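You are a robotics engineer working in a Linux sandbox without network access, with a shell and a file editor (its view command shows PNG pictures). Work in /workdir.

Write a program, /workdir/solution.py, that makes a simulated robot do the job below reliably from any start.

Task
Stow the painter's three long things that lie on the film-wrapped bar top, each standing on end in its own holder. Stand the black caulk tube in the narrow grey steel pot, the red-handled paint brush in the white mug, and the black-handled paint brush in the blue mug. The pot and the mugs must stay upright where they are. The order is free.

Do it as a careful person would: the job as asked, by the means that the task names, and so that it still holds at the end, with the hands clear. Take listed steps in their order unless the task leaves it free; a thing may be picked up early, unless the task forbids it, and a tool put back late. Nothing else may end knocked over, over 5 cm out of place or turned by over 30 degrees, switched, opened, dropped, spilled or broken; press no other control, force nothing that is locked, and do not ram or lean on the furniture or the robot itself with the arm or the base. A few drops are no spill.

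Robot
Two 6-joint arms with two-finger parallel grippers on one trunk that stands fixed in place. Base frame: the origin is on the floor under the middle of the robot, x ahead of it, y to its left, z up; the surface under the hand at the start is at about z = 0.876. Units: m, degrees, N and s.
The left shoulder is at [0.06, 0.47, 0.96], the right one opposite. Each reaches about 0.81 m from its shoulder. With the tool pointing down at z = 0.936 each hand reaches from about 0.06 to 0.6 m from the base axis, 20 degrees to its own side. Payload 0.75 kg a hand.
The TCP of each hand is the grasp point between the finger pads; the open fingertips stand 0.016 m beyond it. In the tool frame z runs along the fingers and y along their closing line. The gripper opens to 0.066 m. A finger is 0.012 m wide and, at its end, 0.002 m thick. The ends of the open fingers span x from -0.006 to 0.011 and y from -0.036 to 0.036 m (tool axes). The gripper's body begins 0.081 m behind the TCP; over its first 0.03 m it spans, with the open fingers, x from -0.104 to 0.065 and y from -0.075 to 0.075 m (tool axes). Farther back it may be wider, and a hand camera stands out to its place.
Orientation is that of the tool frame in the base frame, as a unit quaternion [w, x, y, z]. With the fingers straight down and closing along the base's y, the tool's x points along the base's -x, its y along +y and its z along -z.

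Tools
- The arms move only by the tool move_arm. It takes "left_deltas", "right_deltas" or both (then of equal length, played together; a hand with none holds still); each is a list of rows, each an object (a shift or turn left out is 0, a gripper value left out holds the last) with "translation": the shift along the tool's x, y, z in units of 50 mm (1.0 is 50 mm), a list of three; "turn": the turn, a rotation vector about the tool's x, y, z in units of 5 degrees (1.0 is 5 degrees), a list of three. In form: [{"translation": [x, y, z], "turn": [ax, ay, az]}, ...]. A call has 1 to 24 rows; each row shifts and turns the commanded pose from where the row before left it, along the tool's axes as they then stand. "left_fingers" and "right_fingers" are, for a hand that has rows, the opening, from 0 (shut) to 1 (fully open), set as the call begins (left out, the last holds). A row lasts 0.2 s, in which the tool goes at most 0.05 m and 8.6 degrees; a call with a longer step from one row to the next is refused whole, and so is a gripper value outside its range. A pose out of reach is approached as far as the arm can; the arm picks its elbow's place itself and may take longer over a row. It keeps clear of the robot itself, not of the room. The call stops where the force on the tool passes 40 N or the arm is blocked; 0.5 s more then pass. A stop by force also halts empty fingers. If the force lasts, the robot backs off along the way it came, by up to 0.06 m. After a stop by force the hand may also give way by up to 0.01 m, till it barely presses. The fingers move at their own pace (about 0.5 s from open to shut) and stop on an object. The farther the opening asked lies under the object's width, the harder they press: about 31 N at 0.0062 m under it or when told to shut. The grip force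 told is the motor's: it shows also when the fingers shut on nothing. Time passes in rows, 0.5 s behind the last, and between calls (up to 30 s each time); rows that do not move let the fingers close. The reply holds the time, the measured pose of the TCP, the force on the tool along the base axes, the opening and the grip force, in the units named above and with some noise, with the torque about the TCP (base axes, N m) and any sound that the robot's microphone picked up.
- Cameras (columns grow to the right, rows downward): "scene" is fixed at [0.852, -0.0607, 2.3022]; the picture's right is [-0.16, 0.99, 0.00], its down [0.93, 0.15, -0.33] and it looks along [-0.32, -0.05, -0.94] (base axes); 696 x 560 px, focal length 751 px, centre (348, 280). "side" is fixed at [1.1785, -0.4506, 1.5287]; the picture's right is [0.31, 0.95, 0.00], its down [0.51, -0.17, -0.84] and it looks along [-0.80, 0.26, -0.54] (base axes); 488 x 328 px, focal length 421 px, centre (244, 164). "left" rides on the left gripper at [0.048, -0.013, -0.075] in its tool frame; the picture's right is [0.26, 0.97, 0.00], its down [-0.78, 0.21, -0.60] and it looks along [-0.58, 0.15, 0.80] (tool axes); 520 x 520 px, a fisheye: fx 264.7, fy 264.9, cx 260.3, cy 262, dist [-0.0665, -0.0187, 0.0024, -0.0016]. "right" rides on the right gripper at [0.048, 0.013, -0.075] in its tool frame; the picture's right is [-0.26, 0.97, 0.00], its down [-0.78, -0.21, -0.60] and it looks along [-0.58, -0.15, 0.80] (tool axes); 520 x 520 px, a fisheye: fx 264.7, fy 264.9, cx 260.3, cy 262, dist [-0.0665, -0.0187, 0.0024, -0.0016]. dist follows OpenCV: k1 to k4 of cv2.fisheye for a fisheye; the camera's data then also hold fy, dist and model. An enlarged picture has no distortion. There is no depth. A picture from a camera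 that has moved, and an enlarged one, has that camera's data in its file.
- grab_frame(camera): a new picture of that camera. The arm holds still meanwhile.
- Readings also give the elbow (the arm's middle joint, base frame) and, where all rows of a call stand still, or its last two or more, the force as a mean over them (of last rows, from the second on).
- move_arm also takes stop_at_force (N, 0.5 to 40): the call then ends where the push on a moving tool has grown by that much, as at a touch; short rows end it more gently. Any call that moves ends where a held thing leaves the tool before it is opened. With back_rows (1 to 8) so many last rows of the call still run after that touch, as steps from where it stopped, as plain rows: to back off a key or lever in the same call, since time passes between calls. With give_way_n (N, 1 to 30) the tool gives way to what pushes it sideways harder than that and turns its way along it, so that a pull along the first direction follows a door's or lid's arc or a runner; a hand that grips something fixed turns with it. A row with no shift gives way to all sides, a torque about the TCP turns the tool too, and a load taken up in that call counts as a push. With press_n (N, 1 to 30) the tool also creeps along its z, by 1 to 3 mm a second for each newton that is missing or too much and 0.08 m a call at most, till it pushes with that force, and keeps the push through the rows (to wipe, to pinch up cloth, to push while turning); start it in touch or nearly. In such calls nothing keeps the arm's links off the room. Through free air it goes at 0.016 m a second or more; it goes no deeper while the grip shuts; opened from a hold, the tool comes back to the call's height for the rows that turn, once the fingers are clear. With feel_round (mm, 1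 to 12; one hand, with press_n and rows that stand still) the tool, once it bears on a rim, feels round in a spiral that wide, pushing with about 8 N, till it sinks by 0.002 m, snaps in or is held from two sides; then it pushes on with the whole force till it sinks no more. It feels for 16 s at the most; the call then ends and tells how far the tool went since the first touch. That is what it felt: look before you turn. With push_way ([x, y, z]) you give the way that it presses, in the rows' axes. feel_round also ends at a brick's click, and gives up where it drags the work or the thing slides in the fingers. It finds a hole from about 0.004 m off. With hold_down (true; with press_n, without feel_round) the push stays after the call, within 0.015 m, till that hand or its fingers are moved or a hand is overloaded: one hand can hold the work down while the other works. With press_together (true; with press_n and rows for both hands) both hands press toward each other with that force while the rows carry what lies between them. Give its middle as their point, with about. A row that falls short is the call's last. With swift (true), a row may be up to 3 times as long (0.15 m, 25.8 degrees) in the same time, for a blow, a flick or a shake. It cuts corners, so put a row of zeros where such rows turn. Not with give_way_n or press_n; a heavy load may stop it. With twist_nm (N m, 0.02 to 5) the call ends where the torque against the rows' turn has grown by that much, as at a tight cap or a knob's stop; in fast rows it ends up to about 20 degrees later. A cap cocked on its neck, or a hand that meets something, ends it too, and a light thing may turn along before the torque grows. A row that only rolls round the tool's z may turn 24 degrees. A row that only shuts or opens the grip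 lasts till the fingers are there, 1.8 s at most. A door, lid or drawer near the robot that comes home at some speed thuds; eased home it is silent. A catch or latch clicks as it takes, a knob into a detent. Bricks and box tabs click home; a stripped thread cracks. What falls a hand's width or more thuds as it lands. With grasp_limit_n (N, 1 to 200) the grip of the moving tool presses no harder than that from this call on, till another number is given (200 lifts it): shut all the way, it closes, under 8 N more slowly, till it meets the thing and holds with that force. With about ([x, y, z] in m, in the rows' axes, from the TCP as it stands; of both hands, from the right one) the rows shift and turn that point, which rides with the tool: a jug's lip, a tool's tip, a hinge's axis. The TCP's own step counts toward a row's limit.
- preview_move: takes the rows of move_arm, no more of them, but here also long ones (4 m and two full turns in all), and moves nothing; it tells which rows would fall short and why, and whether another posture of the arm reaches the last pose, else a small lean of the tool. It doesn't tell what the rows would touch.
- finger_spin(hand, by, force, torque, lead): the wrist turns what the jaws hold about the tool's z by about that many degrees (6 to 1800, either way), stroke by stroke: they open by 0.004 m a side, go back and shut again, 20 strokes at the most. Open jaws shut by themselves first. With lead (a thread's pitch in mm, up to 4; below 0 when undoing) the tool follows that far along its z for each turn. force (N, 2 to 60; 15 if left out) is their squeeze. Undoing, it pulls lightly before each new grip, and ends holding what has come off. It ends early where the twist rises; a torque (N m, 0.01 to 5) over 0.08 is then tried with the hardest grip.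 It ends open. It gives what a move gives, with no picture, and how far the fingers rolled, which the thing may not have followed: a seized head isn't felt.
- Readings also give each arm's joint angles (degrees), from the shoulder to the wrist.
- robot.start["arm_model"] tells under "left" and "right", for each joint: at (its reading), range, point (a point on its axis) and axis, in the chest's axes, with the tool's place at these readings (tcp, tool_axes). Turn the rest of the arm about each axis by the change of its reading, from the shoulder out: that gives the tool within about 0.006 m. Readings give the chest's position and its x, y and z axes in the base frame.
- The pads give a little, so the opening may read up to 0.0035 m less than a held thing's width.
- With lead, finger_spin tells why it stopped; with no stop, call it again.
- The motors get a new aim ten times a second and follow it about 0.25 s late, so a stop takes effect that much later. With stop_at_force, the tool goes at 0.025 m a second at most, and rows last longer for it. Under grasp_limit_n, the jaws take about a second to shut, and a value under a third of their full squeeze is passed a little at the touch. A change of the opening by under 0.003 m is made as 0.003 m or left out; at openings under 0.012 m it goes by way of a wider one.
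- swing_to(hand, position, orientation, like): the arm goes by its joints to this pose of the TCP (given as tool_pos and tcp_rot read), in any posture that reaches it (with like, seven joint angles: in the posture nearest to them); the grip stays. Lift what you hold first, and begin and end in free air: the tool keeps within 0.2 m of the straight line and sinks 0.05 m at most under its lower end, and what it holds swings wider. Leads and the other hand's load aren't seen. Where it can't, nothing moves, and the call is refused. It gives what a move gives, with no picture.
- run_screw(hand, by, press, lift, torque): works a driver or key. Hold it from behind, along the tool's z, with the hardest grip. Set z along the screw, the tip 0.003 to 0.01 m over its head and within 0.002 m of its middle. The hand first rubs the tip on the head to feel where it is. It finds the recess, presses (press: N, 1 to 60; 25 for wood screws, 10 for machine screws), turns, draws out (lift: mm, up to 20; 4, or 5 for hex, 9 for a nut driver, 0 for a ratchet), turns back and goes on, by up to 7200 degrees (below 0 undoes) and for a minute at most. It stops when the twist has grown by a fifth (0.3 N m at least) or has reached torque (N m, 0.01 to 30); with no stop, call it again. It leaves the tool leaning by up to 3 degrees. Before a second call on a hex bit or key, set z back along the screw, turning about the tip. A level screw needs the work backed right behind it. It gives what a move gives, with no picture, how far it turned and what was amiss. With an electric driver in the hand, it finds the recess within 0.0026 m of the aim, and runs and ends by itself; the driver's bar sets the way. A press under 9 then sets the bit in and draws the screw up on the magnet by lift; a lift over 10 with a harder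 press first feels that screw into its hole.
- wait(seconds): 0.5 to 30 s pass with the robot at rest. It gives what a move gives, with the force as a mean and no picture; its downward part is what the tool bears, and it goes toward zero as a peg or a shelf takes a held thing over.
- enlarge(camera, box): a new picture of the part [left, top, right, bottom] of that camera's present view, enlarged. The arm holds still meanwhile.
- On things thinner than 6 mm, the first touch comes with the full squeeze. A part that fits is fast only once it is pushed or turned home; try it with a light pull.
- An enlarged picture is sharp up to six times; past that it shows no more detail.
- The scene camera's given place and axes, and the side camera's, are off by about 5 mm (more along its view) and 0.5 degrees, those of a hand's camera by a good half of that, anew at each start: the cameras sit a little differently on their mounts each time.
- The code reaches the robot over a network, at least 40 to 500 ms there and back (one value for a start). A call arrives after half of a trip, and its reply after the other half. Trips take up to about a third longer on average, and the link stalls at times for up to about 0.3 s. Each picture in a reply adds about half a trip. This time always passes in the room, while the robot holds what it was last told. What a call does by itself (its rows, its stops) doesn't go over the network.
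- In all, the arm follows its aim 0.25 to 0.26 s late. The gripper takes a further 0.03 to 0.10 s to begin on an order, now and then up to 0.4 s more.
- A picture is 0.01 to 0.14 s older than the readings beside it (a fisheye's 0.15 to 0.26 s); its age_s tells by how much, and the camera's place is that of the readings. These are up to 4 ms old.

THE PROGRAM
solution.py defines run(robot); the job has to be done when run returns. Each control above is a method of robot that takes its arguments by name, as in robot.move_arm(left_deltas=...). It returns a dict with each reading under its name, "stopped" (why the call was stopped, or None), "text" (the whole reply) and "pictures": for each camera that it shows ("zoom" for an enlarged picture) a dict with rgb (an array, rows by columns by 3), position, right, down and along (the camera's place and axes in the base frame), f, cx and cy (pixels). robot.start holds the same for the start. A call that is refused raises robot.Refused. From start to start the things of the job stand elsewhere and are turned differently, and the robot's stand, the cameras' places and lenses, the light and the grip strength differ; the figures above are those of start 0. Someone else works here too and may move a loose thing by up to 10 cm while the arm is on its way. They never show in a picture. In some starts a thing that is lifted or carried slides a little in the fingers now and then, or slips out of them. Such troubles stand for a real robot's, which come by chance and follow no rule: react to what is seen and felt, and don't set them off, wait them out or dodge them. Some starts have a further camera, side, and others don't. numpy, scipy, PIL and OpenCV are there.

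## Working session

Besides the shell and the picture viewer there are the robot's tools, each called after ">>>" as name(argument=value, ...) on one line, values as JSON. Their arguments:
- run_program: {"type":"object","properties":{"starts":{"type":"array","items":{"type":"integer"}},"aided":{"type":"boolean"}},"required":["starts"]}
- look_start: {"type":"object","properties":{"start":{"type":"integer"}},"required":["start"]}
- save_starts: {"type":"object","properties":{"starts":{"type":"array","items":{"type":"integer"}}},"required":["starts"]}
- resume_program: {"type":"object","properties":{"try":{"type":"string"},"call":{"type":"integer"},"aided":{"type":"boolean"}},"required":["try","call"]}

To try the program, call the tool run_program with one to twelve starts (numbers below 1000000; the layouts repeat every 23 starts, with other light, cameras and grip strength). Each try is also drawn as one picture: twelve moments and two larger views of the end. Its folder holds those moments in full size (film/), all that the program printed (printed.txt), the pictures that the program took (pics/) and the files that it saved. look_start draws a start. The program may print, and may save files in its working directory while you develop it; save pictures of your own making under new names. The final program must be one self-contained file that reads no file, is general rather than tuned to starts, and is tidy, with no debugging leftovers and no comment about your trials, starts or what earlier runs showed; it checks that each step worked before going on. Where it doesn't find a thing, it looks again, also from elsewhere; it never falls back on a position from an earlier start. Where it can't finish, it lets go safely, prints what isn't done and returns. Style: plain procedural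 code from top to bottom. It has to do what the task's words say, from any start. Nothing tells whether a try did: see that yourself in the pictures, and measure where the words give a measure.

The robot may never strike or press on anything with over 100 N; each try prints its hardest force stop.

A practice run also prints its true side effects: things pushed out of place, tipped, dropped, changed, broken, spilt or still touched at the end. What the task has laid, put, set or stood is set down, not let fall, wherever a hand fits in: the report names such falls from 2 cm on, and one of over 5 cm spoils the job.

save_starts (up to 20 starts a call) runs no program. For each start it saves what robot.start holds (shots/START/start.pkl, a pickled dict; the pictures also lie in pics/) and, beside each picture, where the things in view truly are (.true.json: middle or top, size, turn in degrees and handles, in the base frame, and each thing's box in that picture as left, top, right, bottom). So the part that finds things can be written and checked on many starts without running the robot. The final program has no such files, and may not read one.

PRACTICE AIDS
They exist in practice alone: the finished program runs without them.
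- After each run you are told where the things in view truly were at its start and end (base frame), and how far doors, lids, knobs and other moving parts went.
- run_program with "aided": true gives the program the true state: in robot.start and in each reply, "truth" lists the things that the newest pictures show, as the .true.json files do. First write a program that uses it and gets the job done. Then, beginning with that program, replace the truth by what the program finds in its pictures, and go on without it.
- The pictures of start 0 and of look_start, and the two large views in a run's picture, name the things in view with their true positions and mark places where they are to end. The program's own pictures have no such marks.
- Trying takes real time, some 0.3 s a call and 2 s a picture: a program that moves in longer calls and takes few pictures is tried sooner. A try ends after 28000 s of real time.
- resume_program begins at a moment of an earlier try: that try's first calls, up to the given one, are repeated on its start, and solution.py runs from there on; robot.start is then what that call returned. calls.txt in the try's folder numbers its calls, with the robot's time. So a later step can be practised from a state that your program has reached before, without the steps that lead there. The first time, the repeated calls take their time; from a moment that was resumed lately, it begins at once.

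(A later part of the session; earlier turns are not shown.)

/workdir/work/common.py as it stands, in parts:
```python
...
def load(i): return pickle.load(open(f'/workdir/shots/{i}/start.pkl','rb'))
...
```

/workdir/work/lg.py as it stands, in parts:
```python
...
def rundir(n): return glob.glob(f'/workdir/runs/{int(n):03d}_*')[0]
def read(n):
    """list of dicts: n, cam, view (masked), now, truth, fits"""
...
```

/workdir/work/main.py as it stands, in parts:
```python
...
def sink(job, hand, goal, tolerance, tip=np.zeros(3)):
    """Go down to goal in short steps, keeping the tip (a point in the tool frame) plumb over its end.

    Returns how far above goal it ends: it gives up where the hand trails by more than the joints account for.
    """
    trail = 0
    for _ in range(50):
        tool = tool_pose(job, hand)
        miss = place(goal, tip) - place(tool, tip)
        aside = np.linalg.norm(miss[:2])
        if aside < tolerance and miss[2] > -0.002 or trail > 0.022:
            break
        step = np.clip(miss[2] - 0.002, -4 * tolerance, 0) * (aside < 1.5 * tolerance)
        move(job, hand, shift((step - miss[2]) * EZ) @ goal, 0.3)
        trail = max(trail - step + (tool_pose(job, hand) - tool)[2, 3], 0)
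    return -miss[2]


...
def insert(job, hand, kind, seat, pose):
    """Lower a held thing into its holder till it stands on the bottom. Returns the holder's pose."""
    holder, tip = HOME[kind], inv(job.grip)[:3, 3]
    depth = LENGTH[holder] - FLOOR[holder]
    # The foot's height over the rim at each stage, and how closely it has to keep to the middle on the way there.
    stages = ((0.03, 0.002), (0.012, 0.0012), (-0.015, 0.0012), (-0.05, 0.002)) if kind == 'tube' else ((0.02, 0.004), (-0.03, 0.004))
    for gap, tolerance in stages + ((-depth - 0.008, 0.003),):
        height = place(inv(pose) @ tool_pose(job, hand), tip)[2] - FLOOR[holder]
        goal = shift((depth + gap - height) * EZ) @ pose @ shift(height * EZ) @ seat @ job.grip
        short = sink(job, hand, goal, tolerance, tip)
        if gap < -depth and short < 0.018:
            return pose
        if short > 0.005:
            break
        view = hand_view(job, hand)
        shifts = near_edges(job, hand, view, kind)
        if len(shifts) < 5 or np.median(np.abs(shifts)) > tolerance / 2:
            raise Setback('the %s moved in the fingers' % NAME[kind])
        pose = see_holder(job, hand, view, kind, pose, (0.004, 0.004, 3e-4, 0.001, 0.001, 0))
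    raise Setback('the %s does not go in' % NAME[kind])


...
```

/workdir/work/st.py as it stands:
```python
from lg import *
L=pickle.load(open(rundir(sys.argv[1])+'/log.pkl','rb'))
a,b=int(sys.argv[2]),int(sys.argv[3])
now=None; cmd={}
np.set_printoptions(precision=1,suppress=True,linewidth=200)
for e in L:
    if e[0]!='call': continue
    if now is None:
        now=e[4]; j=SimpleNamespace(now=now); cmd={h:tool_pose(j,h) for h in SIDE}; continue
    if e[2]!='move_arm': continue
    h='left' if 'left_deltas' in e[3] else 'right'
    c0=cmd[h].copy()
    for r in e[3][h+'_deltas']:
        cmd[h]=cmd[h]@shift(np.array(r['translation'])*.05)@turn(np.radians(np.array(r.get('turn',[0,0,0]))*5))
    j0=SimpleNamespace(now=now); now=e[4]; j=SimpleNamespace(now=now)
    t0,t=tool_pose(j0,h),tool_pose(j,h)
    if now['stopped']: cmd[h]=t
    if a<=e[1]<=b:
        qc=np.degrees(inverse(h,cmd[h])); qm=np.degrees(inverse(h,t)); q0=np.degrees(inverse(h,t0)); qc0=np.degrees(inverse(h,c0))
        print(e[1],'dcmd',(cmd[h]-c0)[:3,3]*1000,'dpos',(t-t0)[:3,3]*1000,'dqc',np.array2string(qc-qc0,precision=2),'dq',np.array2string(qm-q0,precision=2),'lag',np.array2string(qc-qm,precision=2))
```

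View /workdir/work/a.png

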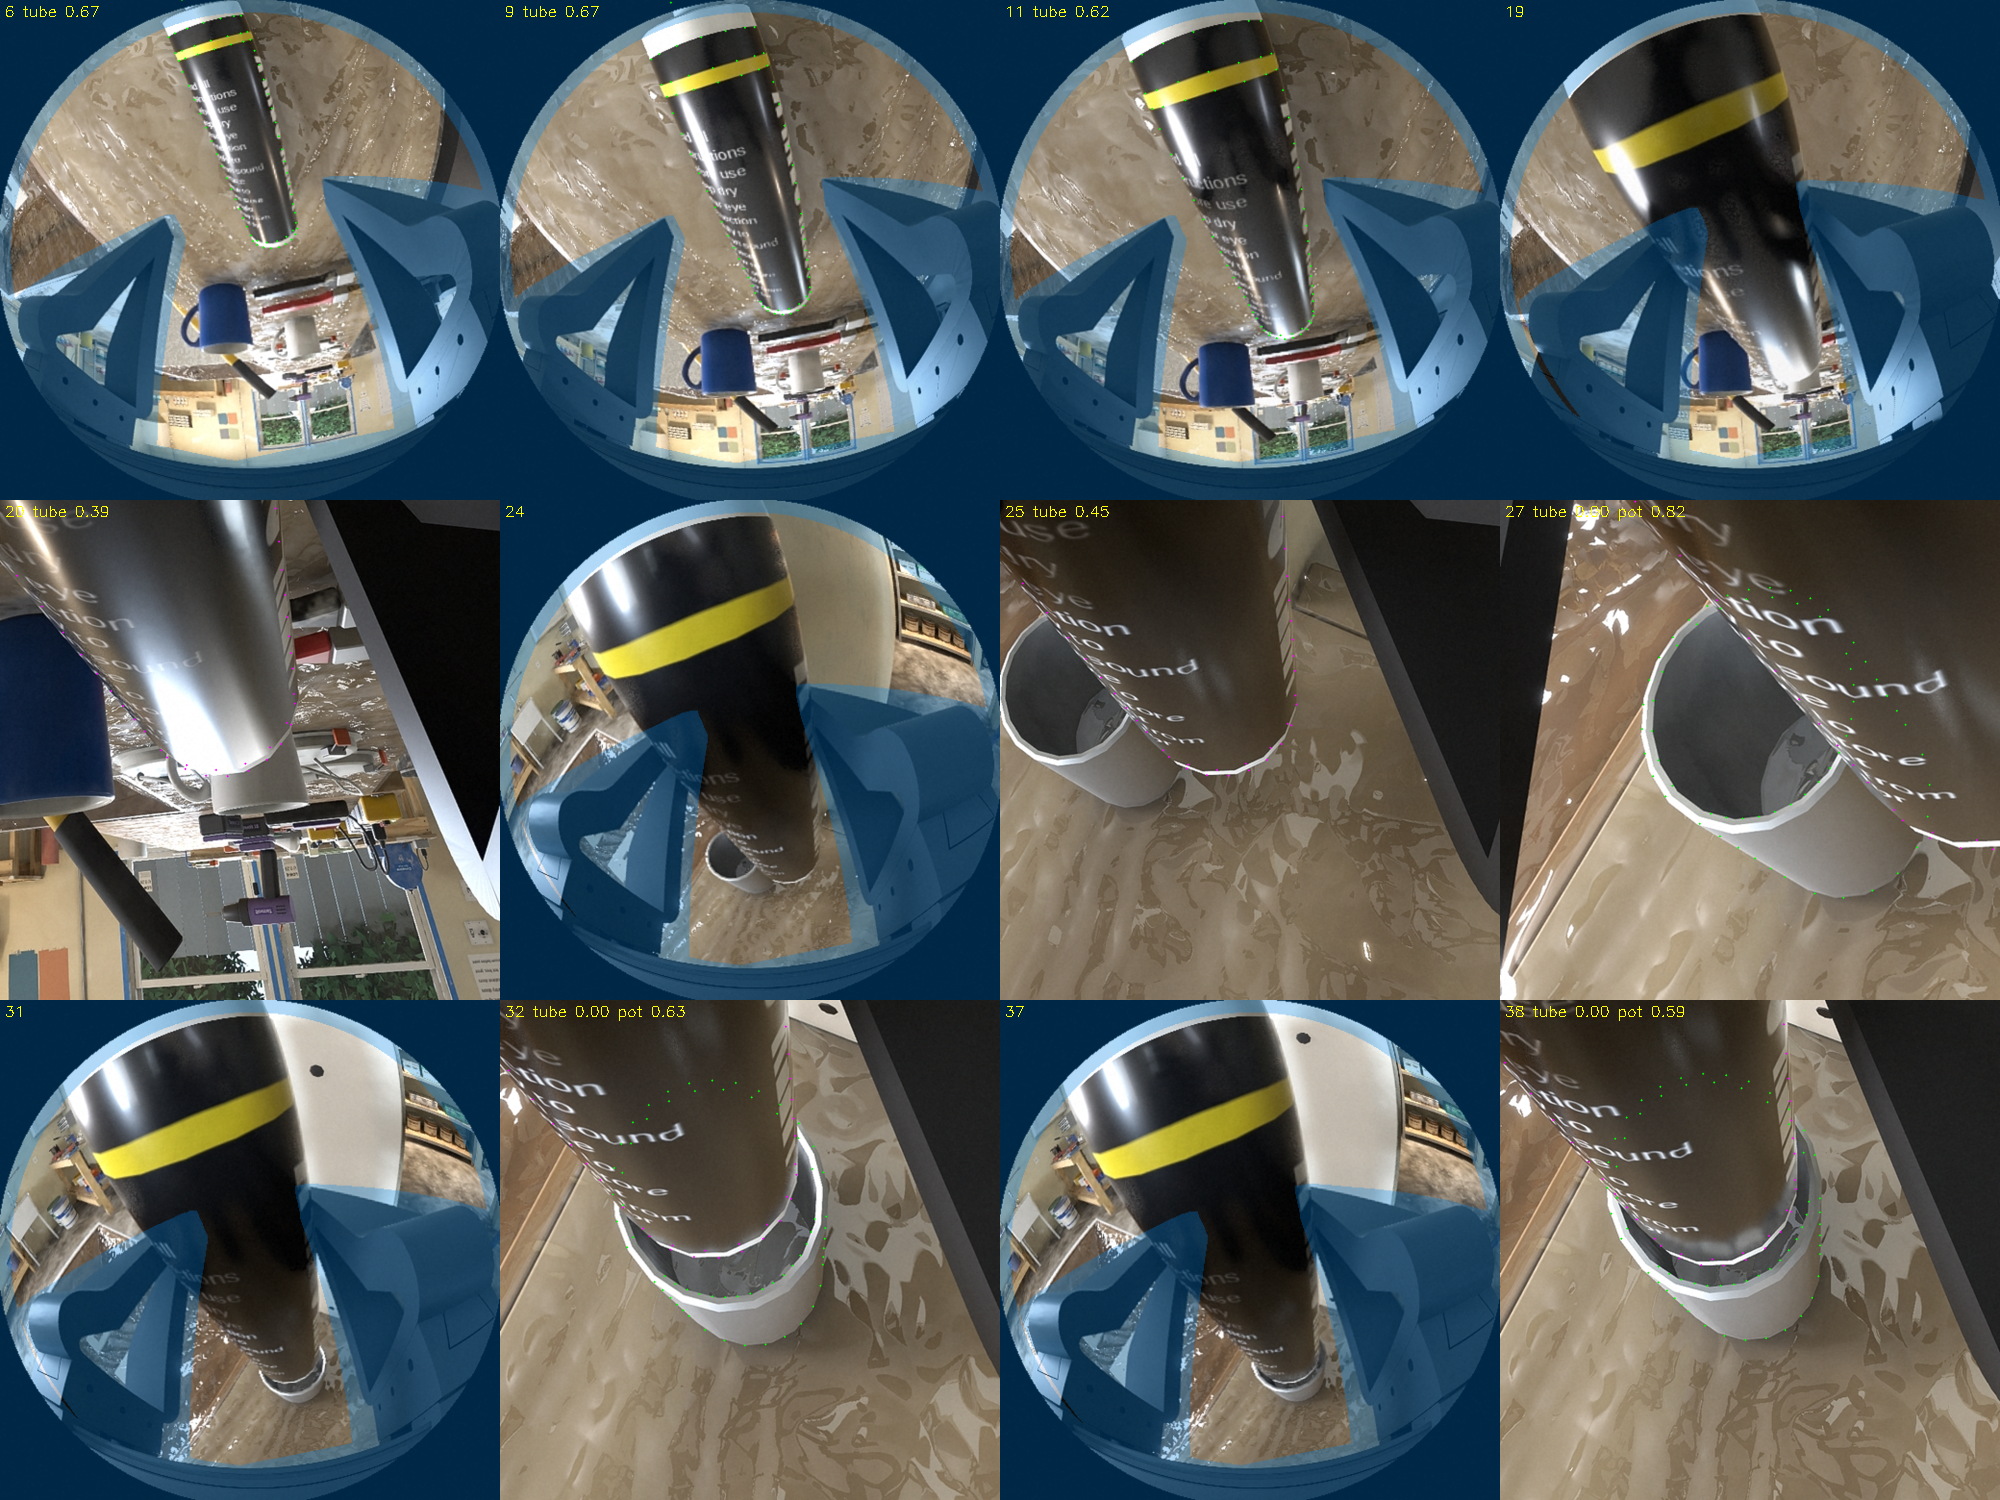

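```bash
cd /workdir/work; cat > edlib.py <<'E'
class F:
    def __init__(s,p): s.p=p; s.s=open(p).read()
    def rep(s,a,b,cnt=1):
        assert s.s.count(a)==cnt,(a,s.s.count(a))
        s.s=s.s.replace(a,b)
    def between(s,a,b,new):
        i=s.s.index(a); j=s.s.index(b,i) if b else len(s.s)
        s.s=s.s[:i]+new+s.s[j:]
    def save(s): open(s.p,'w').write(s.s)
E
cat > ed2.py <<'E'
from edlib import F
f=F('main.py')
f.rep("if aside < tolerance and miss[2] > -0.002 or trail > 0.022:","if aside < tolerance and -miss[2] < 0.002 + trail / 5 or trail > 0.038:")
f.rep("stages + ((-depth - 0.008, 0.003),)","stages + ((-depth - 0.006, 0.003),)")
f.rep("if short > 0.005:","if short > 0.01:")
f.rep("if gap < -depth and short < 0.018:","if gap < -depth and short < 0.016:")
f.rep("np.median(np.abs(shifts)) > tolerance / 2","np.median(np.abs(shifts)) > 0.7 * tolerance")
f.save()
E
python3 ed2.py; cat main.py harness.py > ../solution.py
```

```text
(no output)
```

>>> run_program(starts=[1], aided=true)

```text
start 1: the program ran to its end; ended at 102 s after 80 calls; force stops 1, the hardest at 40 N; side effects: none; picture: runs/011_start1/film.png
truly, at the start (base frame, m): latex caulk tube middle [0.49, -0.241, 0.903], turned 90.0 degrees; stick pot top [0.63, -0.401, 0.88], turned -83.0 degrees; sash brush middle [0.442, 0.15, 0.895], turned 180.0 degrees; mug top [0.49, 0.307, 0.883], turned 0.0 degrees; paint brush middle [0.439, 0.07, 0.895], turned -180.0 degrees; mug top [0.6, 0.06, 0.892], turned 0.0 degrees; mug middle [0.508, 0.307, 0.923], turned 0.0 degrees; mug middle [0.617, 0.06, 0.933], turned 0.0 degrees
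truly, at the end (base frame, m): latex caulk tube middle [0.631, -0.403, 1.02], turned -62.0 degrees; stick pot top [0.63, -0.401, 0.88], turned -83.0 degrees; sash brush middle [0.442, 0.15, 0.895], turned 180.0 degrees; mug top [0.49, 0.307, 0.883], turned 0.0 degrees; paint brush middle [0.439, 0.07, 0.895], turned -180.0 degrees; mug top [0.6, 0.06, 0.892], turned 0.0 degrees; mug middle [0.617, 0.06, 0.933], turned 0.0 degrees; mug middle [0.508, 0.307, 0.923], turned 0.0 degrees
0  
  #60 t72 right rows 3 {} pos [636.,-407.3,1034.6] F [2.,2.,1.] w 0.0430  
  #61 t73 right rows 3 {} pos [635.6,-407.5,1023.] F [5.,2.,3.] w 0.0430  
  #62 t74 right rows 3 {} pos [636.,-407.2,1013.4] F [5.,2.,4.] w 0.0430  
  #63 t76 right rows 3 {} pos [637.5,-407.7,1013.3] F [12.,9.,12.] w 0.0430  
  #64 t77 right rows 3 {} pos [636.3,-407.3,1012.9] F [-7.,-1.,7.] w 0.0431  
  #65 t78 right rows 3 {} pos [636.3,-407.4,1012.9] F [-11.,-6.,10.] w 0.0431  
  #66 t79 right rows 3 {} pos [636.3,-407.5,1012.6] F [-4.,-3.,16.] w 0.0431  
    SINK short 7.3
  #67 t80 right rows 2 {} pos [636.3,-407.5,1012.6] F [-17.,-10.,9.] w 0.0430  
  #68 t82 right rows 4 {'right_fingers': 1} pos [636.2,-407.3,1012.7] F [4.,2.,0.] w 0.0660  ["right hand out of reach, approached as far as the arm can: row 1 (row 1: the arm can't take that pose from this posture; short by 0.0 m and 3.0 degrees)"]
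  #69 t85 right rows 9 {} pos [602.5,-349.2,1005.4] F [-8.,-6.,-5.] w 0.0660  
  #70 t86 right rows 5 {} pos [604.1,-349.2,1031.] F [-3.,-2.,-9.] w 0.0660  
  #71 picture right
    STAND tube True holder 0.52 thing 0.85 foot [0.4,-3.6,5.7] ax [-0.01,0.02,1.]
  #72 t92 right rows 22 {} pos [136.2,-200.2,1101.2] F [3.,10.,4.] w 0.0660  
  #73 t94 right rows 3 {} pos [137.,-203.2,1101.2] F [-2.,-5.,-6.] w 0.0660  
  #74 picture scene
    near blue 0.79 [597.,59.,979.] ax[-0.023,-0.004,1.]
    near white 0.77 [487.,299.,979.] ax[-0.006,-0.005,1.]
    near red 0.86 [402.,147.,892.] ax[-0.999,-0.014,0.032]
    near black 0.65 [400.,69.,891.] ax[-0.999,-0.,0.041]
PLAN black cost 0.81 left tilt 15
  #75 t98 left rows 14 {} pos [394.4,69.2,1011.7] F [-13.,17.,-7.] w 0.0660  
  #76 picture scene
    near blue 0.79 [596.,59.,980.] ax[-0.023,-0.005,1.]
    near white 0.87 [486.,299.,980.] ax[-0.006,-0.004,1.]
  #77 picture left
    near black 0.52 [391.,56.,892.] ax[-0.995,0.091,0.046]
  #78 t101 left rows 6 {} pos [393.9,55.5,963.6] F [2.,-4.,6.] w 0.0660  
  #79 t102 left rows 2 {} pos [390.,55.2,958.2] F [0.,-1.,3.] w 0.0660  
  #80 picture left
    near black 0.28 [394.,60.,890.] ax[-0.996,0.076,0.045]
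Traceback (most recent call last):
  File "solution.py", line 992, in run
    try: _run(_R(robot))
         ~~~~^^^^^^^^^^^
  File "solution.py", line 925, in run
    pick(job, hand, kind, grip)
    ~~~~^^^^^^^^^^^^^^^^^^^^^^^
  File "solution.py", line 848, in pick
    raise Setback('the %s is not where it was' % NAME[kind])
<run_path>.Setback: the black-handled brush is not where it was
```

```bash
cd /workdir/work; sed -n 28,85p ../runs/011_start1/printed.txt | cut -c1-200; python3 lg.py 11 3 660 71 77 80
```

```text
  #13 picture right
    near tube 0.59 [492.,-233.,903.] ax[0.003,-0.999,-0.032]
    offset [-8.2,-6.8,0.]
  #14 t24 right rows 3 {} pos [494.4,-232.6,922.5] F [2.,1.,5.] w 0.0660  
  #15 t26 right rows 3 {} pos [492.9,-231.8,915.] F [5.,2.,6.] w 0.0660  
  #16 t27 right rows 3 {} pos [491.3,-231.5,906.9] F [5.,2.,6.] w 0.0660  
  #17 t28 right rows 3 {} pos [491.9,-231.5,897.5] F [-2.,-2.,3.] w 0.0660  
    SINK short -3.7
  #18 t30 right rows 4 {'right_fingers': 0} pos [491.8,-231.3,897.] F [-5.,-3.,2.] w 0.0431  
  #19 t32 right rows 8 {} pos [476.4,-243.,930.1] F [-2.,0.,-14.] w 0.0431  
  #20 t33 right rows 4 {} pos [481.2,-242.,958.6] F [8.,3.,-9.] w 0.0431  
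  #21 picture right
    held tube 0.14 tcp in thing [-8.8,1.4,126.2] tilt 12.6 side -0.0 foot [482.6,-116.2,972.2] ax [-0.,-0.999,-0.038]
  #23 picture scene
    near blue 0.78 [597.,60.,977.] ax[-0.024,-0.004,1.]
    near white 0.77 [487.,301.,977.] ax[-0.007,-0.005,1.]
    near pot 0.72 [630.,-404.,974.] ax[0.01,-0.002,1.]
    near red 0.86 [402.,147.,892.] ax[-0.999,-0.014,0.032]
    near black 0.65 [400.,69.,891.] ax[-0.999,-0.,0.042]
  #24 t40 right rows 20 {} pos [565.1,-420.7,1163.3] F [-20.,-12.,-12.] w 0.0431  
  #25 t42 right rows 3 {} pos [572.6,-417.9,1149.6] F [-17.,-10.,-10.] w 0.0431  
  #26 picture right
    held tube 0.42 tcp in thing [-6.7,1.6,129.5] tilt 23.6 side -0.7 foot [581.3,-433.1,1021.1] ax [-0.082,0.167,0.983]
  #28 picture scene
    near blue 0.78 [597.,60.,978.] ax[-0.023,-0.005,1.]
    near white 0.77 [487.,300.,978.] ax[-0.007,-0.005,1.]
    near red 0.86 [402.,147.,892.] ax[-0.999,-0.015,0.034]
    near black 0.65 [400.,69.,891.] ax[-0.999,-0.,0.042]
    near pot 0.77 [636.,-401.,978.] ax[0.002,0.002,1.]
    SIGHT 0.75 holder [636.,-401.,978.] ax[-0.,0.006,1.] foot in holder [-54.2,-31.9,143.2] ax [-0.082,0.161,0.984]
  #30 t46 right rows 10 {} pos [640.2,-406.3,1153.7] F [-30.,-14.,-18.] w 0.0431  
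  #31 t47 right rows 2 {} pos [640.5,-405.5,1142.8] F [23.,11.,6.] w 0.0431  
  #32 t48 right rows 3 {} pos [641.,-404.7,1125.1] F [-31.,-15.,-17.] w 0.0431 stopped in row 3 (right hand): the force on the tool passed its limit at 40 N (the readings are from after the stop); the
    SINK short -12.0
  #33 picture right
    near edges n 16 median 0.55 mm
    SIGHT 0.63 holder [634.,-401.,978.] ax[-0.,0.006,1.] foot in holder [1.2,1.1,118.] ax [0.033,0.005,0.999]
  #35 t50 right rows 3 {} pos [639.3,-405.4,1108.9] F [31.,14.,8.] w 0.0431  
  #36 t51 right rows 2 {} pos [636.3,-406.5,1108.6] F [30.,15.,7.] w 0.0431  
  #37 t52 right rows 2 {} pos [636.,-405.6,1104.3] F [27.,13.,3.] w 0.0431  
  #38 t53 right rows 2 {} pos [635.8,-406.,1098.9] F [18.,8.,-2.] w 0.0431  
  #39 t54 right rows 2 {} pos [635.8,-406.9,1096.7] F [33.,15.,2.] w 0.0431  
  #40 t55 right rows 2 {} pos [635.5,-406.6,1098.1] F [28.,12.,-0.] w 0.0431  
    SINK short -21.1
  #41 picture right
    near edges n 18 median 0.40 mm
    SIGHT 0.52 holder [632.,-400.,978.] ax[-0.,0.006,1.] foot in holder [1.9,-0.6,90.8] ax [-0.004,0.001,1.]
  #43 t56 right rows 2 {} pos [634.3,-407.2,1099.3] F [31.,14.,3.] w 0.0431  
  #44 t58 right rows 2 {} pos [634.2,-406.8,1095.4] F [31.,15.,2.] w 0.0431  
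  #45 t58 right rows 2 {} pos [633.5,-405.1,1094.3] F [26.,10.,1.] w 0.0431  
  #46 t60 right rows 2 {} pos [633.4,-405.1,1093.2] F [24.,11.,1.] w 0.0431  
  #47 t61 right rows 2 {} pos [632.7,-405.6,1090.2] F [23.,11.,2.] w 0.0431  
  #48 t62 right rows 2 {} pos [633.2,-406.8,1090.1] F [-0.,2.,-7.] w 0.0431  
    SINK short -2.1
  #49 picture right
    near edges n 18 median 0.31 mm
    SIGHT 0.50 holder [633.,-400.,978.] ax[-0.,0.006,1.] foot in holder [-1.8,-0.6,82.9] ax [0.001,-0.002,1.]
  #51 t63 right rows 3 {} pos [634.5,-406.6,1090.2] F [12.,7.,0.] w 0.0431  
```

View /workdir/work/a.png

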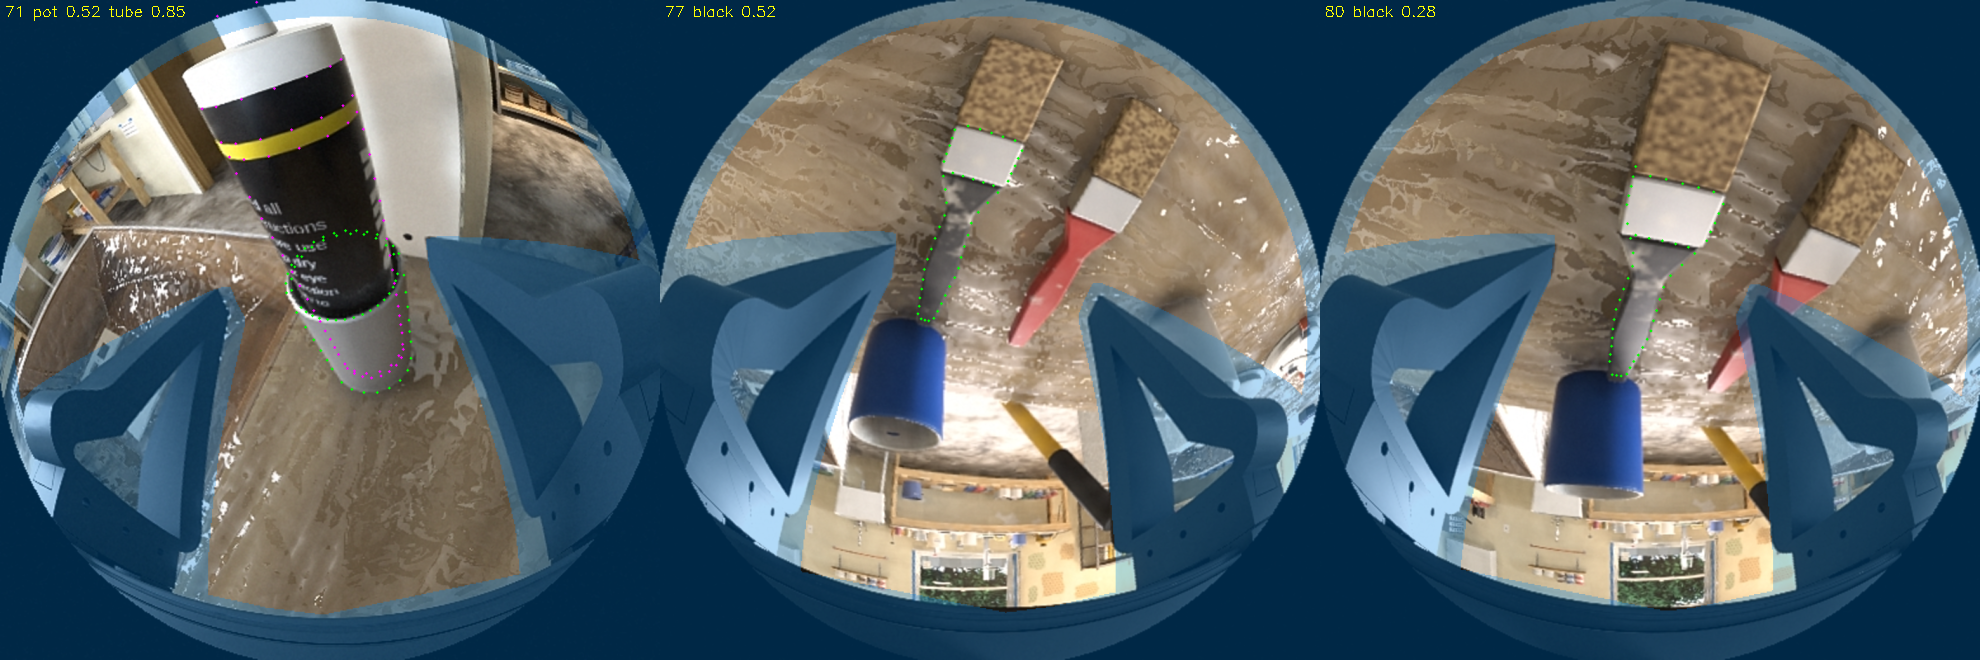

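```bash
cd /workdir/work; cat t9.py; python3 - <<'E'
from lg import *
L=pickle.load(open(rundir(11)+'/log.pkl','rb'))
for e in L:
    if e[0]=='call' and e[2]=='move_arm' and e[1] in (25,30,32,48,62,66,67,68,69,70): print(e[1],e[4]['right_joint angles'], e[4]['stopped'])
E
python3 st.py 11 62 70
```

```text
from common import load, truth
from main import *
from t7 import truepose
import sys,time
def fake(hand,q,now):
    T,_=forward(hand,q); x,y,z,w=Rotation.from_matrix(T[:3,:3]).as_quat()
    now[hand+'_tcp_rot']=[w,x,y,z]; now[hand+'_tool_pos']=T[:3,3]; now[hand+'_joint angles']=np.insert(np.degrees(q),2,0)
def parkpose(hand):
    s=SIDE[hand]; return frame(spin(EZ,s*np.radians(60))@np.diag([-1.,1,-1]),[0.14,-0.2*s,1.1])
def world(i):
    th=truth(i)
    for j in (i+23,i-23):
        if 0<=j<40: th={**truth(j),**th}
    P={k:truepose(th,k) for k in th}
    o=np.array(th['tube']['centre'])-[0.49,-0.241,0]; o[2]=0
    a=np.array([0.574,0.25,1.057])+o; ax=unit(np.array([1.21,0.115,0.31])-[0.574,0.25,1.057])
    P['broom']=posed('broom',a+KEY['broom']*ax,ax)
    if 'white' not in P: P['white']=shift(o+[0.49,0.307,TOP])
    return P,o
if __name__=='__main__':
  for i in range(int(sys.argv[1]),int(sys.argv[2])):
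    P,o=world(i); job=SimpleNamespace(now={},poses=P)
    for h in SIDE: fake(h,inverse(h,parkpose(h)),job.now)
    wall=[(np.array([x,-0.53,0.8])+o,np.array([x,-0.53,2])+o,0.03) for x in (0.6,0.64,0.68)]
    for k in HOME:
        if HOME[k] not in P: print(i,k,'no holder'); continue
        t=time.time()
        c,h,g=best_grip(job,k,P[k])
        if not np.isfinite(c): print(i,k,'INFEASIBLE'); continue
        c2,seat=best_seat(job,h,k,g)
        tilt=np.degrees(np.arcsin(-g[2,2])); az=np.degrees(np.arctan2(seat[1,0],seat[0,0])); lean=np.degrees(np.arcsin(-seat[2,0]))
        s=f'{i:2d} {k:5s} {h:5s} c {c:4.1f} (seat {c2:.1f}) tilt {tilt:3.0f} az {az:4.0f} lean {lean:3.0f}'
        try:
            r1=route(job,h,raised(h,P[k]@g,LOOK)); 
            fake(h,inverse(h,raised(h,P[k]@g,0.04)),job.now)
            seated=P[HOME[k]]@seat@g; hov=shift((LENGTH[HOME[k]]+HOVER)*EZ)@seated
            load_=load_balls(k,g)
            r2=route(job,h,hov,load_,[k]); q=inverse(h,r2)
            _,gap,room=hazard(job,h,q,obstacles(job,h,[k]),load_)
            B=np.vstack([HAND,load_])
            wg=min(clearance(carried(r2,B),B[:,3],wall).min(),clearance(carried(seated,HAND),HAND[:,3],wall),clearance(carried(r1,HAND),HAND[:,3],wall).min())
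            s+=f' | gap {gap[0]*1000:.0f} {gap[40:-40].min()*1000:.0f} {gap[-1]*1000:.0f} wall {wg*1000:.0f} room {np.degrees(room.min()):.0f} x {r2[:,0,3].min():.2f} z {r2[:,2,3].max():.2f} q {np.degrees(q[0]).round().astype(int)} {np.degrees(q[-1]).round().astype(int)}'
            P[k]=P[HOME[k]]@seat
            fake(h,inverse(h,seated@shift(-BACK_OFF*EZ)),job.now)
            r3=route(job,h,parkpose(h))
        except Setback as e: s+=' !! '+str(e)
        fake(h,inverse(h,parkpose(h)),job.now)
        print(s,round(time.time()-t,1),flush=True)
25 [28.0, 22.9, 0.0, 70.7, -77.3, 87.5, -86.8] None
30 [24.6, 43.8, 0.0, 27.7, -67.0, 91.9, -108.7] None
32 [24.5, 42.4, 0.0, 35.1, -65.6, 90.4, -104.9] stopped in row 3 (right hand): the force on the tool passed its limit at 40 N (the readings are from after the stop); the commanded pose is now the measured one
48 [24.7, 37.5, 0.0, 51.1, -66.5, 85.6, -93.0] None
62 [24.7, 40.2, 0.0, 61.4, -68.5, 80.8, -81.1] None
66 [24.6, 39.6, 0.0, 62.5, -68.5, 79.8, -79.6] None
67 [24.6, 39.7, 0.0, 62.3, -68.3, 79.9, -79.7] None
68 [24.6, 39.7, 0.0, 62.2, -68.3, 80.0, -79.7] None
69 [31.9, 39.9, 0.0, 63.5, -67.5, 86.4, -76.6] None
70 [31.7, 38.8, 0.0, 60.1, -66.9, 87.7, -80.7] None
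62 dcmd [  0.1   0.8 -12. ] dpos [ 0.4  0.3 -9.6] dqc [ 0.06  0.46  1.51 -0.33 -0.94  1.73] dq [ 0.08  0.59  1.11 -0.74 -0.52  1.32] lag [ 0.1  -0.05  1.12 -0.2  -0.91  0.15]
63 dcmd [ -0.3   0.6 -10.1] dpos [ 1.5 -0.5 -0.1] dqc [-0.01  0.29  1.15  0.21 -0.85  1.51] dq [ 0.03 -0.13  1.03 -1.49 -0.78  0.62] lag [ 0.05  0.37  1.23  1.5  -0.98  1.04]
64 dcmd [-1.7  1.1 -0.1] dpos [-1.2  0.4 -0.4] dqc [-0.06 -0.13 -0.83  1.98  0.46 -0.56] dq [-0.09 -0.4  -0.01  1.32 -0.18 -0.05] lag [ 0.08  0.64  0.41  2.16 -0.35  0.52]
65 dcmd [-0.7  1.1 -9.6] dpos [ 0.  -0.1  0. ] dqc [0.08 0.82 0.11 0.41 0.1  0.92] dq [-0.02  0.02 -0.1   0.13  0.04  0.05] lag [ 0.18  1.44  0.62  2.44 -0.29  1.4 ]
66 dcmd [-0.8  1.2 -9.6] dpos [ 0.  -0.1 -0.3] dqc [0.11 0.82 0.16 0.3  0.06 0.85] dq [-0.01 -0.    0.05  0.01 -0.04  0.77] lag [ 0.3   2.26  0.72  2.72 -0.19  1.47]
67 dcmd [ 0.3 -0.2  6. ] dpos [0. 0. 0.] dqc [-0.03 -0.32 -0.59  0.14  0.35 -0.86] dq [-0.03  0.14 -0.39  0.3   0.23 -0.19] lag [ 0.3   1.8   0.53  2.57 -0.08  0.81]
68 dcmd [0. 0. 0.] dpos [-0.1  0.2  0.1] dqc [0. 0. 0. 0. 0. 0.] dq [ 0.04 -0.07  0.19 -0.15 -0.09  0.09] lag [0.26 1.88 0.34 2.71 0.01 0.72]
69 dcmd [-30.9  54.9  30.5] dpos [-33.7  58.1  -7.3] dqc [ 6.76 -1.83 -2.62  1.54  7.88 -1.23] dq [7.3  0.21 1.21 0.93 6.48 3.14] lag [-0.28 -0.17 -3.49  3.31  1.41 -3.65]
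70 dcmd [ 2.  -4.2 34.5] dpos [ 1.6  0.  25.6] dqc [-0.53 -1.55 -4.02  0.29  1.57 -4.34] dq [-0.15 -1.01 -3.41  0.56  1.43 -4.12] lag [-0.66 -0.71 -4.1   3.04  1.55 -3.86]
```

```bash
cd /workdir/work; python3 - <<'E'
from lg import *
L=pickle.load(open(rundir(11)+'/log.pkl','rb'))
for e in L:
    if e[0]=='call' and e[2]=='move_arm' and e[1] in (32,67,68,69): print(e[1],e[4]['text'][:900],'\n')
E
python3 st.py 11 30 62 | cut -c1-200
```

```text
32 time_s: 48.5
left_tool_pos: [0.1392, 0.2015, 1.0996]
left_tcp_rot: [0.003, 0.477, 0.879, 0.001]
left_force: [-1.1, 2.2, -1.4]
left_ft_torque: [-0.19, -0.15, 0.04]
left_width: 0.066
left_grasp_force: 0.0
left_joint angles: [73.7, -14.7, 0.0, 98.2, -0.3, 96.5, 16.7]
left_elbow: [0.0548, 0.4881, 1.2649]
right_tool_pos: [0.641, -0.4047, 1.1251]
right_tcp_rot: [0.279, 0.73, -0.412, 0.468]
right_force: [-31.3, -14.7, -16.9]
right_ft_torque: [-0.14, -0.29, 0.26]
right_width: 0.0431
right_grasp_force: 23.0
right_joint angles: [24.5, 42.4, 0.0, 35.1, -65.6, 90.4, -104.9]
right_elbow: [0.284, -0.3679, 1.1408]
right joints allow a turn about the tool's z of: [280.0, -70.0]
chest position: [0.0001, 0.0001, 0.9599]
chest axes: [[1.0, 0.0, -0.0001], [0.0, 1.0, 0.0001], [0.0001, -0.0001, 1.0]]
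stops so far: 1, the hardest at 40 N
stopped in row 3 (right hand): the force on the tool passed its limit at  

67 time_s: 80.3
left_tool_pos: [0.1392, 0.2015, 1.0999]
left_tcp_rot: [0.002, 0.477, 0.879, 0.001]
left_force: [0.1, -0.1, -0.3]
left_ft_torque: [-0.01, -0.04, 0.03]
left_width: 0.066
left_grasp_force: 0.0
left_joint angles: [73.7, -14.6, 0.0, 98.1, -0.2, 96.6, 16.7]
left_elbow: [0.055, 0.4869, 1.265]
right_tool_pos: [0.6363, -0.4075, 1.0126]
right_tcp_rot: [0.267, 0.719, -0.424, 0.482]
right_force: [-17.3, -9.8, 9.3]
right_ft_torque: [-0.25, 0.05, 0.44]
right_width: 0.043
right_grasp_force: 22.7
right_joint angles: [24.6, 39.7, 0.0, 62.3, -68.3, 79.9, -79.7]
right_elbow: [0.2761, -0.371, 1.153]
right joints allow a turn about the tool's z of: [250.0, -90.0]
chest position: [-0.0002, 0.0003, 0.9599]
chest axes: [[1.0, 0.0, 0.0003], [0.0, 1.0, -0.0001], [-0.0003, 0.0001, 1.0]]
stops so far: 1, the hardest at 40 N 

68 time_s: 82.2
left_tool_pos: [0.1392, 0.2015, 1.0999]
left_tcp_rot: [0.002, 0.477, 0.879, 0.001]
left_force: [0.3, 0.3, -0.2]
left_mean force: [-0.12, 0.24, 0.11]
left_ft_torque: [0.0, -0.03, 0.01]
left_width: 0.066
left_grasp_force: 0.0
left_joint angles: [73.7, -14.6, 0.0, 98.1, -0.2, 96.6, 16.7]
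left_elbow: [0.055, 0.4869, 1.265]
right_tool_pos: [0.6362, -0.4073, 1.0127]
right_tcp_rot: [0.267, 0.719, -0.423, 0.483]
right_force: [3.8, 2.0, 0.5]
right_mean force: [0.19, -0.41, 0.13]
right_ft_torque: [-0.01, -0.02, 0.11]
right_width: 0.066
right_grasp_force: 0.1
right_joint angles: [24.6, 39.7, 0.0, 62.2, -68.3, 80.0, -79.7]
right_elbow: [0.2761, -0.371, 1.153]
right hand out of reach, approached as far as the arm can: row 1 (row 1: the arm can't take that pose from this posture; short by 0.0 m and 3.0 degrees)
right joints allow a turn about the tool's z of: [250.0, -90.0]
chest position 

69 time_s: 84.6
left_tool_pos: [0.1392, 0.2015, 1.0999]
left_tcp_rot: [0.002, 0.477, 0.879, 0.001]
left_force: [-0.4, 0.7, -0.6]
left_ft_torque: [-0.04, -0.04, 0.01]
left_width: 0.066
left_grasp_force: 0.0
left_joint angles: [73.7, -14.6, 0.0, 98.1, -0.2, 96.6, 16.7]
left_elbow: [0.055, 0.4869, 1.265]
right_tool_pos: [0.6025, -0.3492, 1.0054]
right_tcp_rot: [0.274, 0.72, -0.418, 0.481]
right_force: [-8.4, -6.1, -5.0]
right_ft_torque: [0.07, -0.16, 0.39]
right_width: 0.066
right_grasp_force: 0.1
right_joint angles: [31.9, 39.9, 0.0, 63.5, -67.5, 86.4, -76.6]
right_elbow: [0.2621, -0.3439, 1.152]
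right joints allow a turn about the tool's z of: [250.0, -90.0]
chest position: [-0.0, 0.0002, 0.9599]
chest axes: [[1.0, 0.0, 0.0], [0.0, 1.0, 0.0], [0.0, 0.0, 1.0]]
stops so far: 1, the hardest at 40 N 

30 dcmd [64.8 10.9  2.5] dpos [67.6 11.6  4.1] dqc [ -3.33  19.93 -41.39  11.12   3.71 -21.3 ] dq [ -3.4   21.07 -43.31  10.34   4.45 -21.99] lag [ 0.22 -1.29  1.64 -1.37 -0.45  0.91]
31 dcmd [-2.7 -0.6 -0.1] dpos [  0.3   0.8 -10.9] dqc [-0.04 -0.9   1.2   0.72  0.18  0.35] dq [-0.02 -0.19  2.08  0.59 -0.07  0.95] lag [ 0.2  -2.    0.75 -1.23 -0.2   0.3 ]
32 dcmd [  6.4   3.3 -36.9] dpos [  0.5   0.8 -17.7] dqc [-0.25  0.47  5.12  2.02 -1.4   2.76] dq [-0.05 -1.53  5.87  0.79 -1.61  3.06] lag [0. 0. 0. 0. 0. 0.]
35 dcmd [-5.5 -1.8 -4.7] dpos [ -1.7  -0.7 -16.2] dqc [ 0.16 -3.39  7.49 -0.65 -2.09  5.56] dq [ 0.11 -1.62  6.5  -0.74 -1.71  5.79] lag [ 0.04 -1.77  1.    0.09 -0.38 -0.23]
36 dcmd [-3.8 -1.1 -0. ] dpos [-3.  -1.1 -0.3] dqc [ 0.04 -2.2   3.95 -0.01 -1.41  2.08] dq [ 0.03 -1.91  3.59 -0.12 -1.3   2.65] lag [ 0.06 -2.05  1.35  0.2  -0.49 -0.8 ]
37 dcmd [-0.8 -0.   0. ] dpos [-0.3  0.9 -4.3] dqc [ 0.01 -0.33  0.52  0.11 -0.15 -0.47] dq [-0.    0.08  0.24  0.69  0.03 -1.47] lag [ 0.07 -2.47  1.63 -0.38 -0.67  0.2 ]
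38 dcmd [-0.5 -0.9  0.1] dpos [-0.2 -0.4 -5.4] dqc [ 0.02 -0.53  1.29 -0.63 -0.53  1.84] dq [ 0.02 -0.03  1.25 -0.34 -0.28  1.24] lag [ 0.07 -2.96  1.67 -0.67 -0.92  0.81]
39 dcmd [-0.3 -0.5  0. ] dpos [ 0.  -0.9 -2.2] dqc [-0.   -0.61  1.29 -0.36 -0.71  1.65] dq [ 0.   -0.57  1.84 -0.71 -0.88  2.3 ] lag [ 0.07 -3.01  1.12 -0.32 -0.75  0.15]
40 dcmd [-0.3  0.4 -0. ] dpos [-0.3  0.3  1.4] dqc [ 0.   -0.12  0.02  0.34 -0.03 -0.21] dq [ 0.01 -0.22  0.03  0.18 -0.1  -0.12] lag [ 0.06 -2.91  1.11 -0.16 -0.68  0.06]
43 dcmd [-1.4  0.5 -0.1] dpos [-1.2 -0.6  1.2] dqc [ 0.09 -0.2   0.25  0.14  0.18 -0.09] dq [-0.02 -0.42  0.45  0.11 -0.06 -0.15] lag [ 0.17 -2.68  0.9  -0.13 -0.45  0.12]
44 dcmd [-0.   1.2 -4.8] dpos [-0.1  0.4 -3.9] dqc [ 0.11  0.17  0.58 -0.02 -0.05  0.74] dq [ 0.04 -0.03  0.78 -0.03 -0.26  0.89] lag [ 0.25 -2.48  0.7  -0.12 -0.24 -0.04]
45 dcmd [ 0.1  0.8 -4.8] dpos [-0.7  1.7 -1.1] dqc [ 0.07  0.16  0.62 -0.04 -0.11  0.56] dq [ 0.21 -0.12  0.48 -0.12 -0.08  0.62] lag [ 0.11 -2.2   0.84 -0.03 -0.26 -0.1 ]
46 dcmd [ 0.7 -1.  -4. ] dpos [-0.1  0.  -1.1] dqc [-0.14  0.28  0.21  0.08 -0.05  0.  ] dq [-0.01  0.07  0.01  0.13  0.06 -0.2 ] lag [-0.01 -1.99  1.04 -0.08 -0.38  0.1 ]
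47 dcmd [ 0.8 -1.  -2.9] dpos [-0.7 -0.5 -3. ] dqc [-0.12  0.21  0.2  -0.05 -0.11  0.2 ] dq [-0.01 -0.06  0.68 -0.07 -0.04  0.43] lag [-0.13 -1.72  0.56 -0.07 -0.45 -0.13]
48 dcmd [ 1.4 -0.5  0. ] dpos [ 0.5 -1.2 -0.1] dqc [-0.12  0.27 -0.47  0.02 -0.07 -0.22] dq [-0.15  0.09 -0.22  0.13  0.02 -0.13] lag [-0.09 -1.55  0.31 -0.17 -0.54 -0.22]
51 dcmd [ 1.8  0.9 -7.9] dpos [1.3 0.2 0.1] dqc [ 0.02  0.33  1.02 -0.24 -0.67  1.22] dq [-0.06 -0.14  0.2   0.07 -0.58  0.66] lag [-0.01 -1.08  1.13 -0.48 -0.63  0.34]
52 dcmd [ 0.4  0.6 -8. ] dpos [-0.5 -1.1 -5.2] dqc [ 0.08  0.48  0.78 -0.31 -0.08  0.53] dq [-0.02 -0.04  1.28 -0.47 -0.27  0.94] lag [ 0.09 -0.56  0.63 -0.32 -0.44 -0.07]
53 dcmd [ 0.8  1.7 -8. ] dpos [ 0.2  0.6 -4.8] dqc [ 0.1   0.51  0.52  0.08 -0.21  0.51] dq [ 0.03  0.09  0.69  0.04 -0.31  0.56] lag [ 0.16 -0.14  0.46 -0.27 -0.34 -0.12]
54 dcmd [ 0.6  1.1 -8. ] dpos [ 0.7  1.4 -5. ] dqc [ 0.07  0.45  0.69 -0.03 -0.25  0.78] dq [ 0.1   0.37  0.29 -0.04 -0.16  0.83] lag [ 0.13 -0.06  0.85 -0.27 -0.43 -0.18]
55 dcmd [-0.2 -0.4 -8. ] dpos [ -0.2   0.1 -10.3] dqc [-0.03  0.14  1.25 -0.09 -0.45  0.79] dq [-0.01  0.1   1.65  0.06 -0.66  0.51] lag [ 0.11 -0.02  0.46 -0.42 -0.21  0.1 ]
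56 dcmd [ 0.1 -0.5 -8. ] dpos [ 0.2 -0.2 -9.6] dqc [-0.02  0.21  1.26 -0.33 -0.5   1.98] dq [-0.    0.37  1.25 -0.29 -0.45  2.19] lag [ 0.09 -0.19  0.47 -0.46 -0.25 -0.11]
59 dcmd [  0.9  -0.9 -12. ] dpos [  0.2   0.  -10.8] dqc [-0.12  0.34  1.73 -0.32 -1.    1.82] dq [-0.01  0.27  1.59 -0.22 -0.78  1.83] lag [-0.02 -0.11  0.6  -0.56 -0.47 -0.12]
60 dcmd [  0.7  -0.9 -12. ] dpos [ 0.9 -1.5 -9.9] dqc [-0.11  0.44  1.56 -0.34 -0.9   1.66] dq [-0.19  0.15  1.69 -0.35 -1.13  1.82] lag [ 0.06  0.17  0.48 -0.56 -0.24 -0.28]
61 dcmd [ -0.3   0.6 -12. ] dpos [ -0.4  -0.2 -11.6] dqc [ 0.08  0.67  1.11 -0.21 -0.38  1.35] dq [ 0.01  0.76  0.88 -0.17 -0.13  1.33] lag [ 0.12  0.08  0.72 -0.6  -0.49 -0.26]
62 dcmd [  0.1   0.8 -12. ] dpos [ 0.4  0.3 -9.6] dqc [ 0.06  0.46  1.51 -0.33 -0.94  1.73] dq [ 0.08  0.59  1.11 -0.74 -0.52  1.32] lag [ 0.1  -0.05  1.12 -0.2  -0.91  0.15]
```

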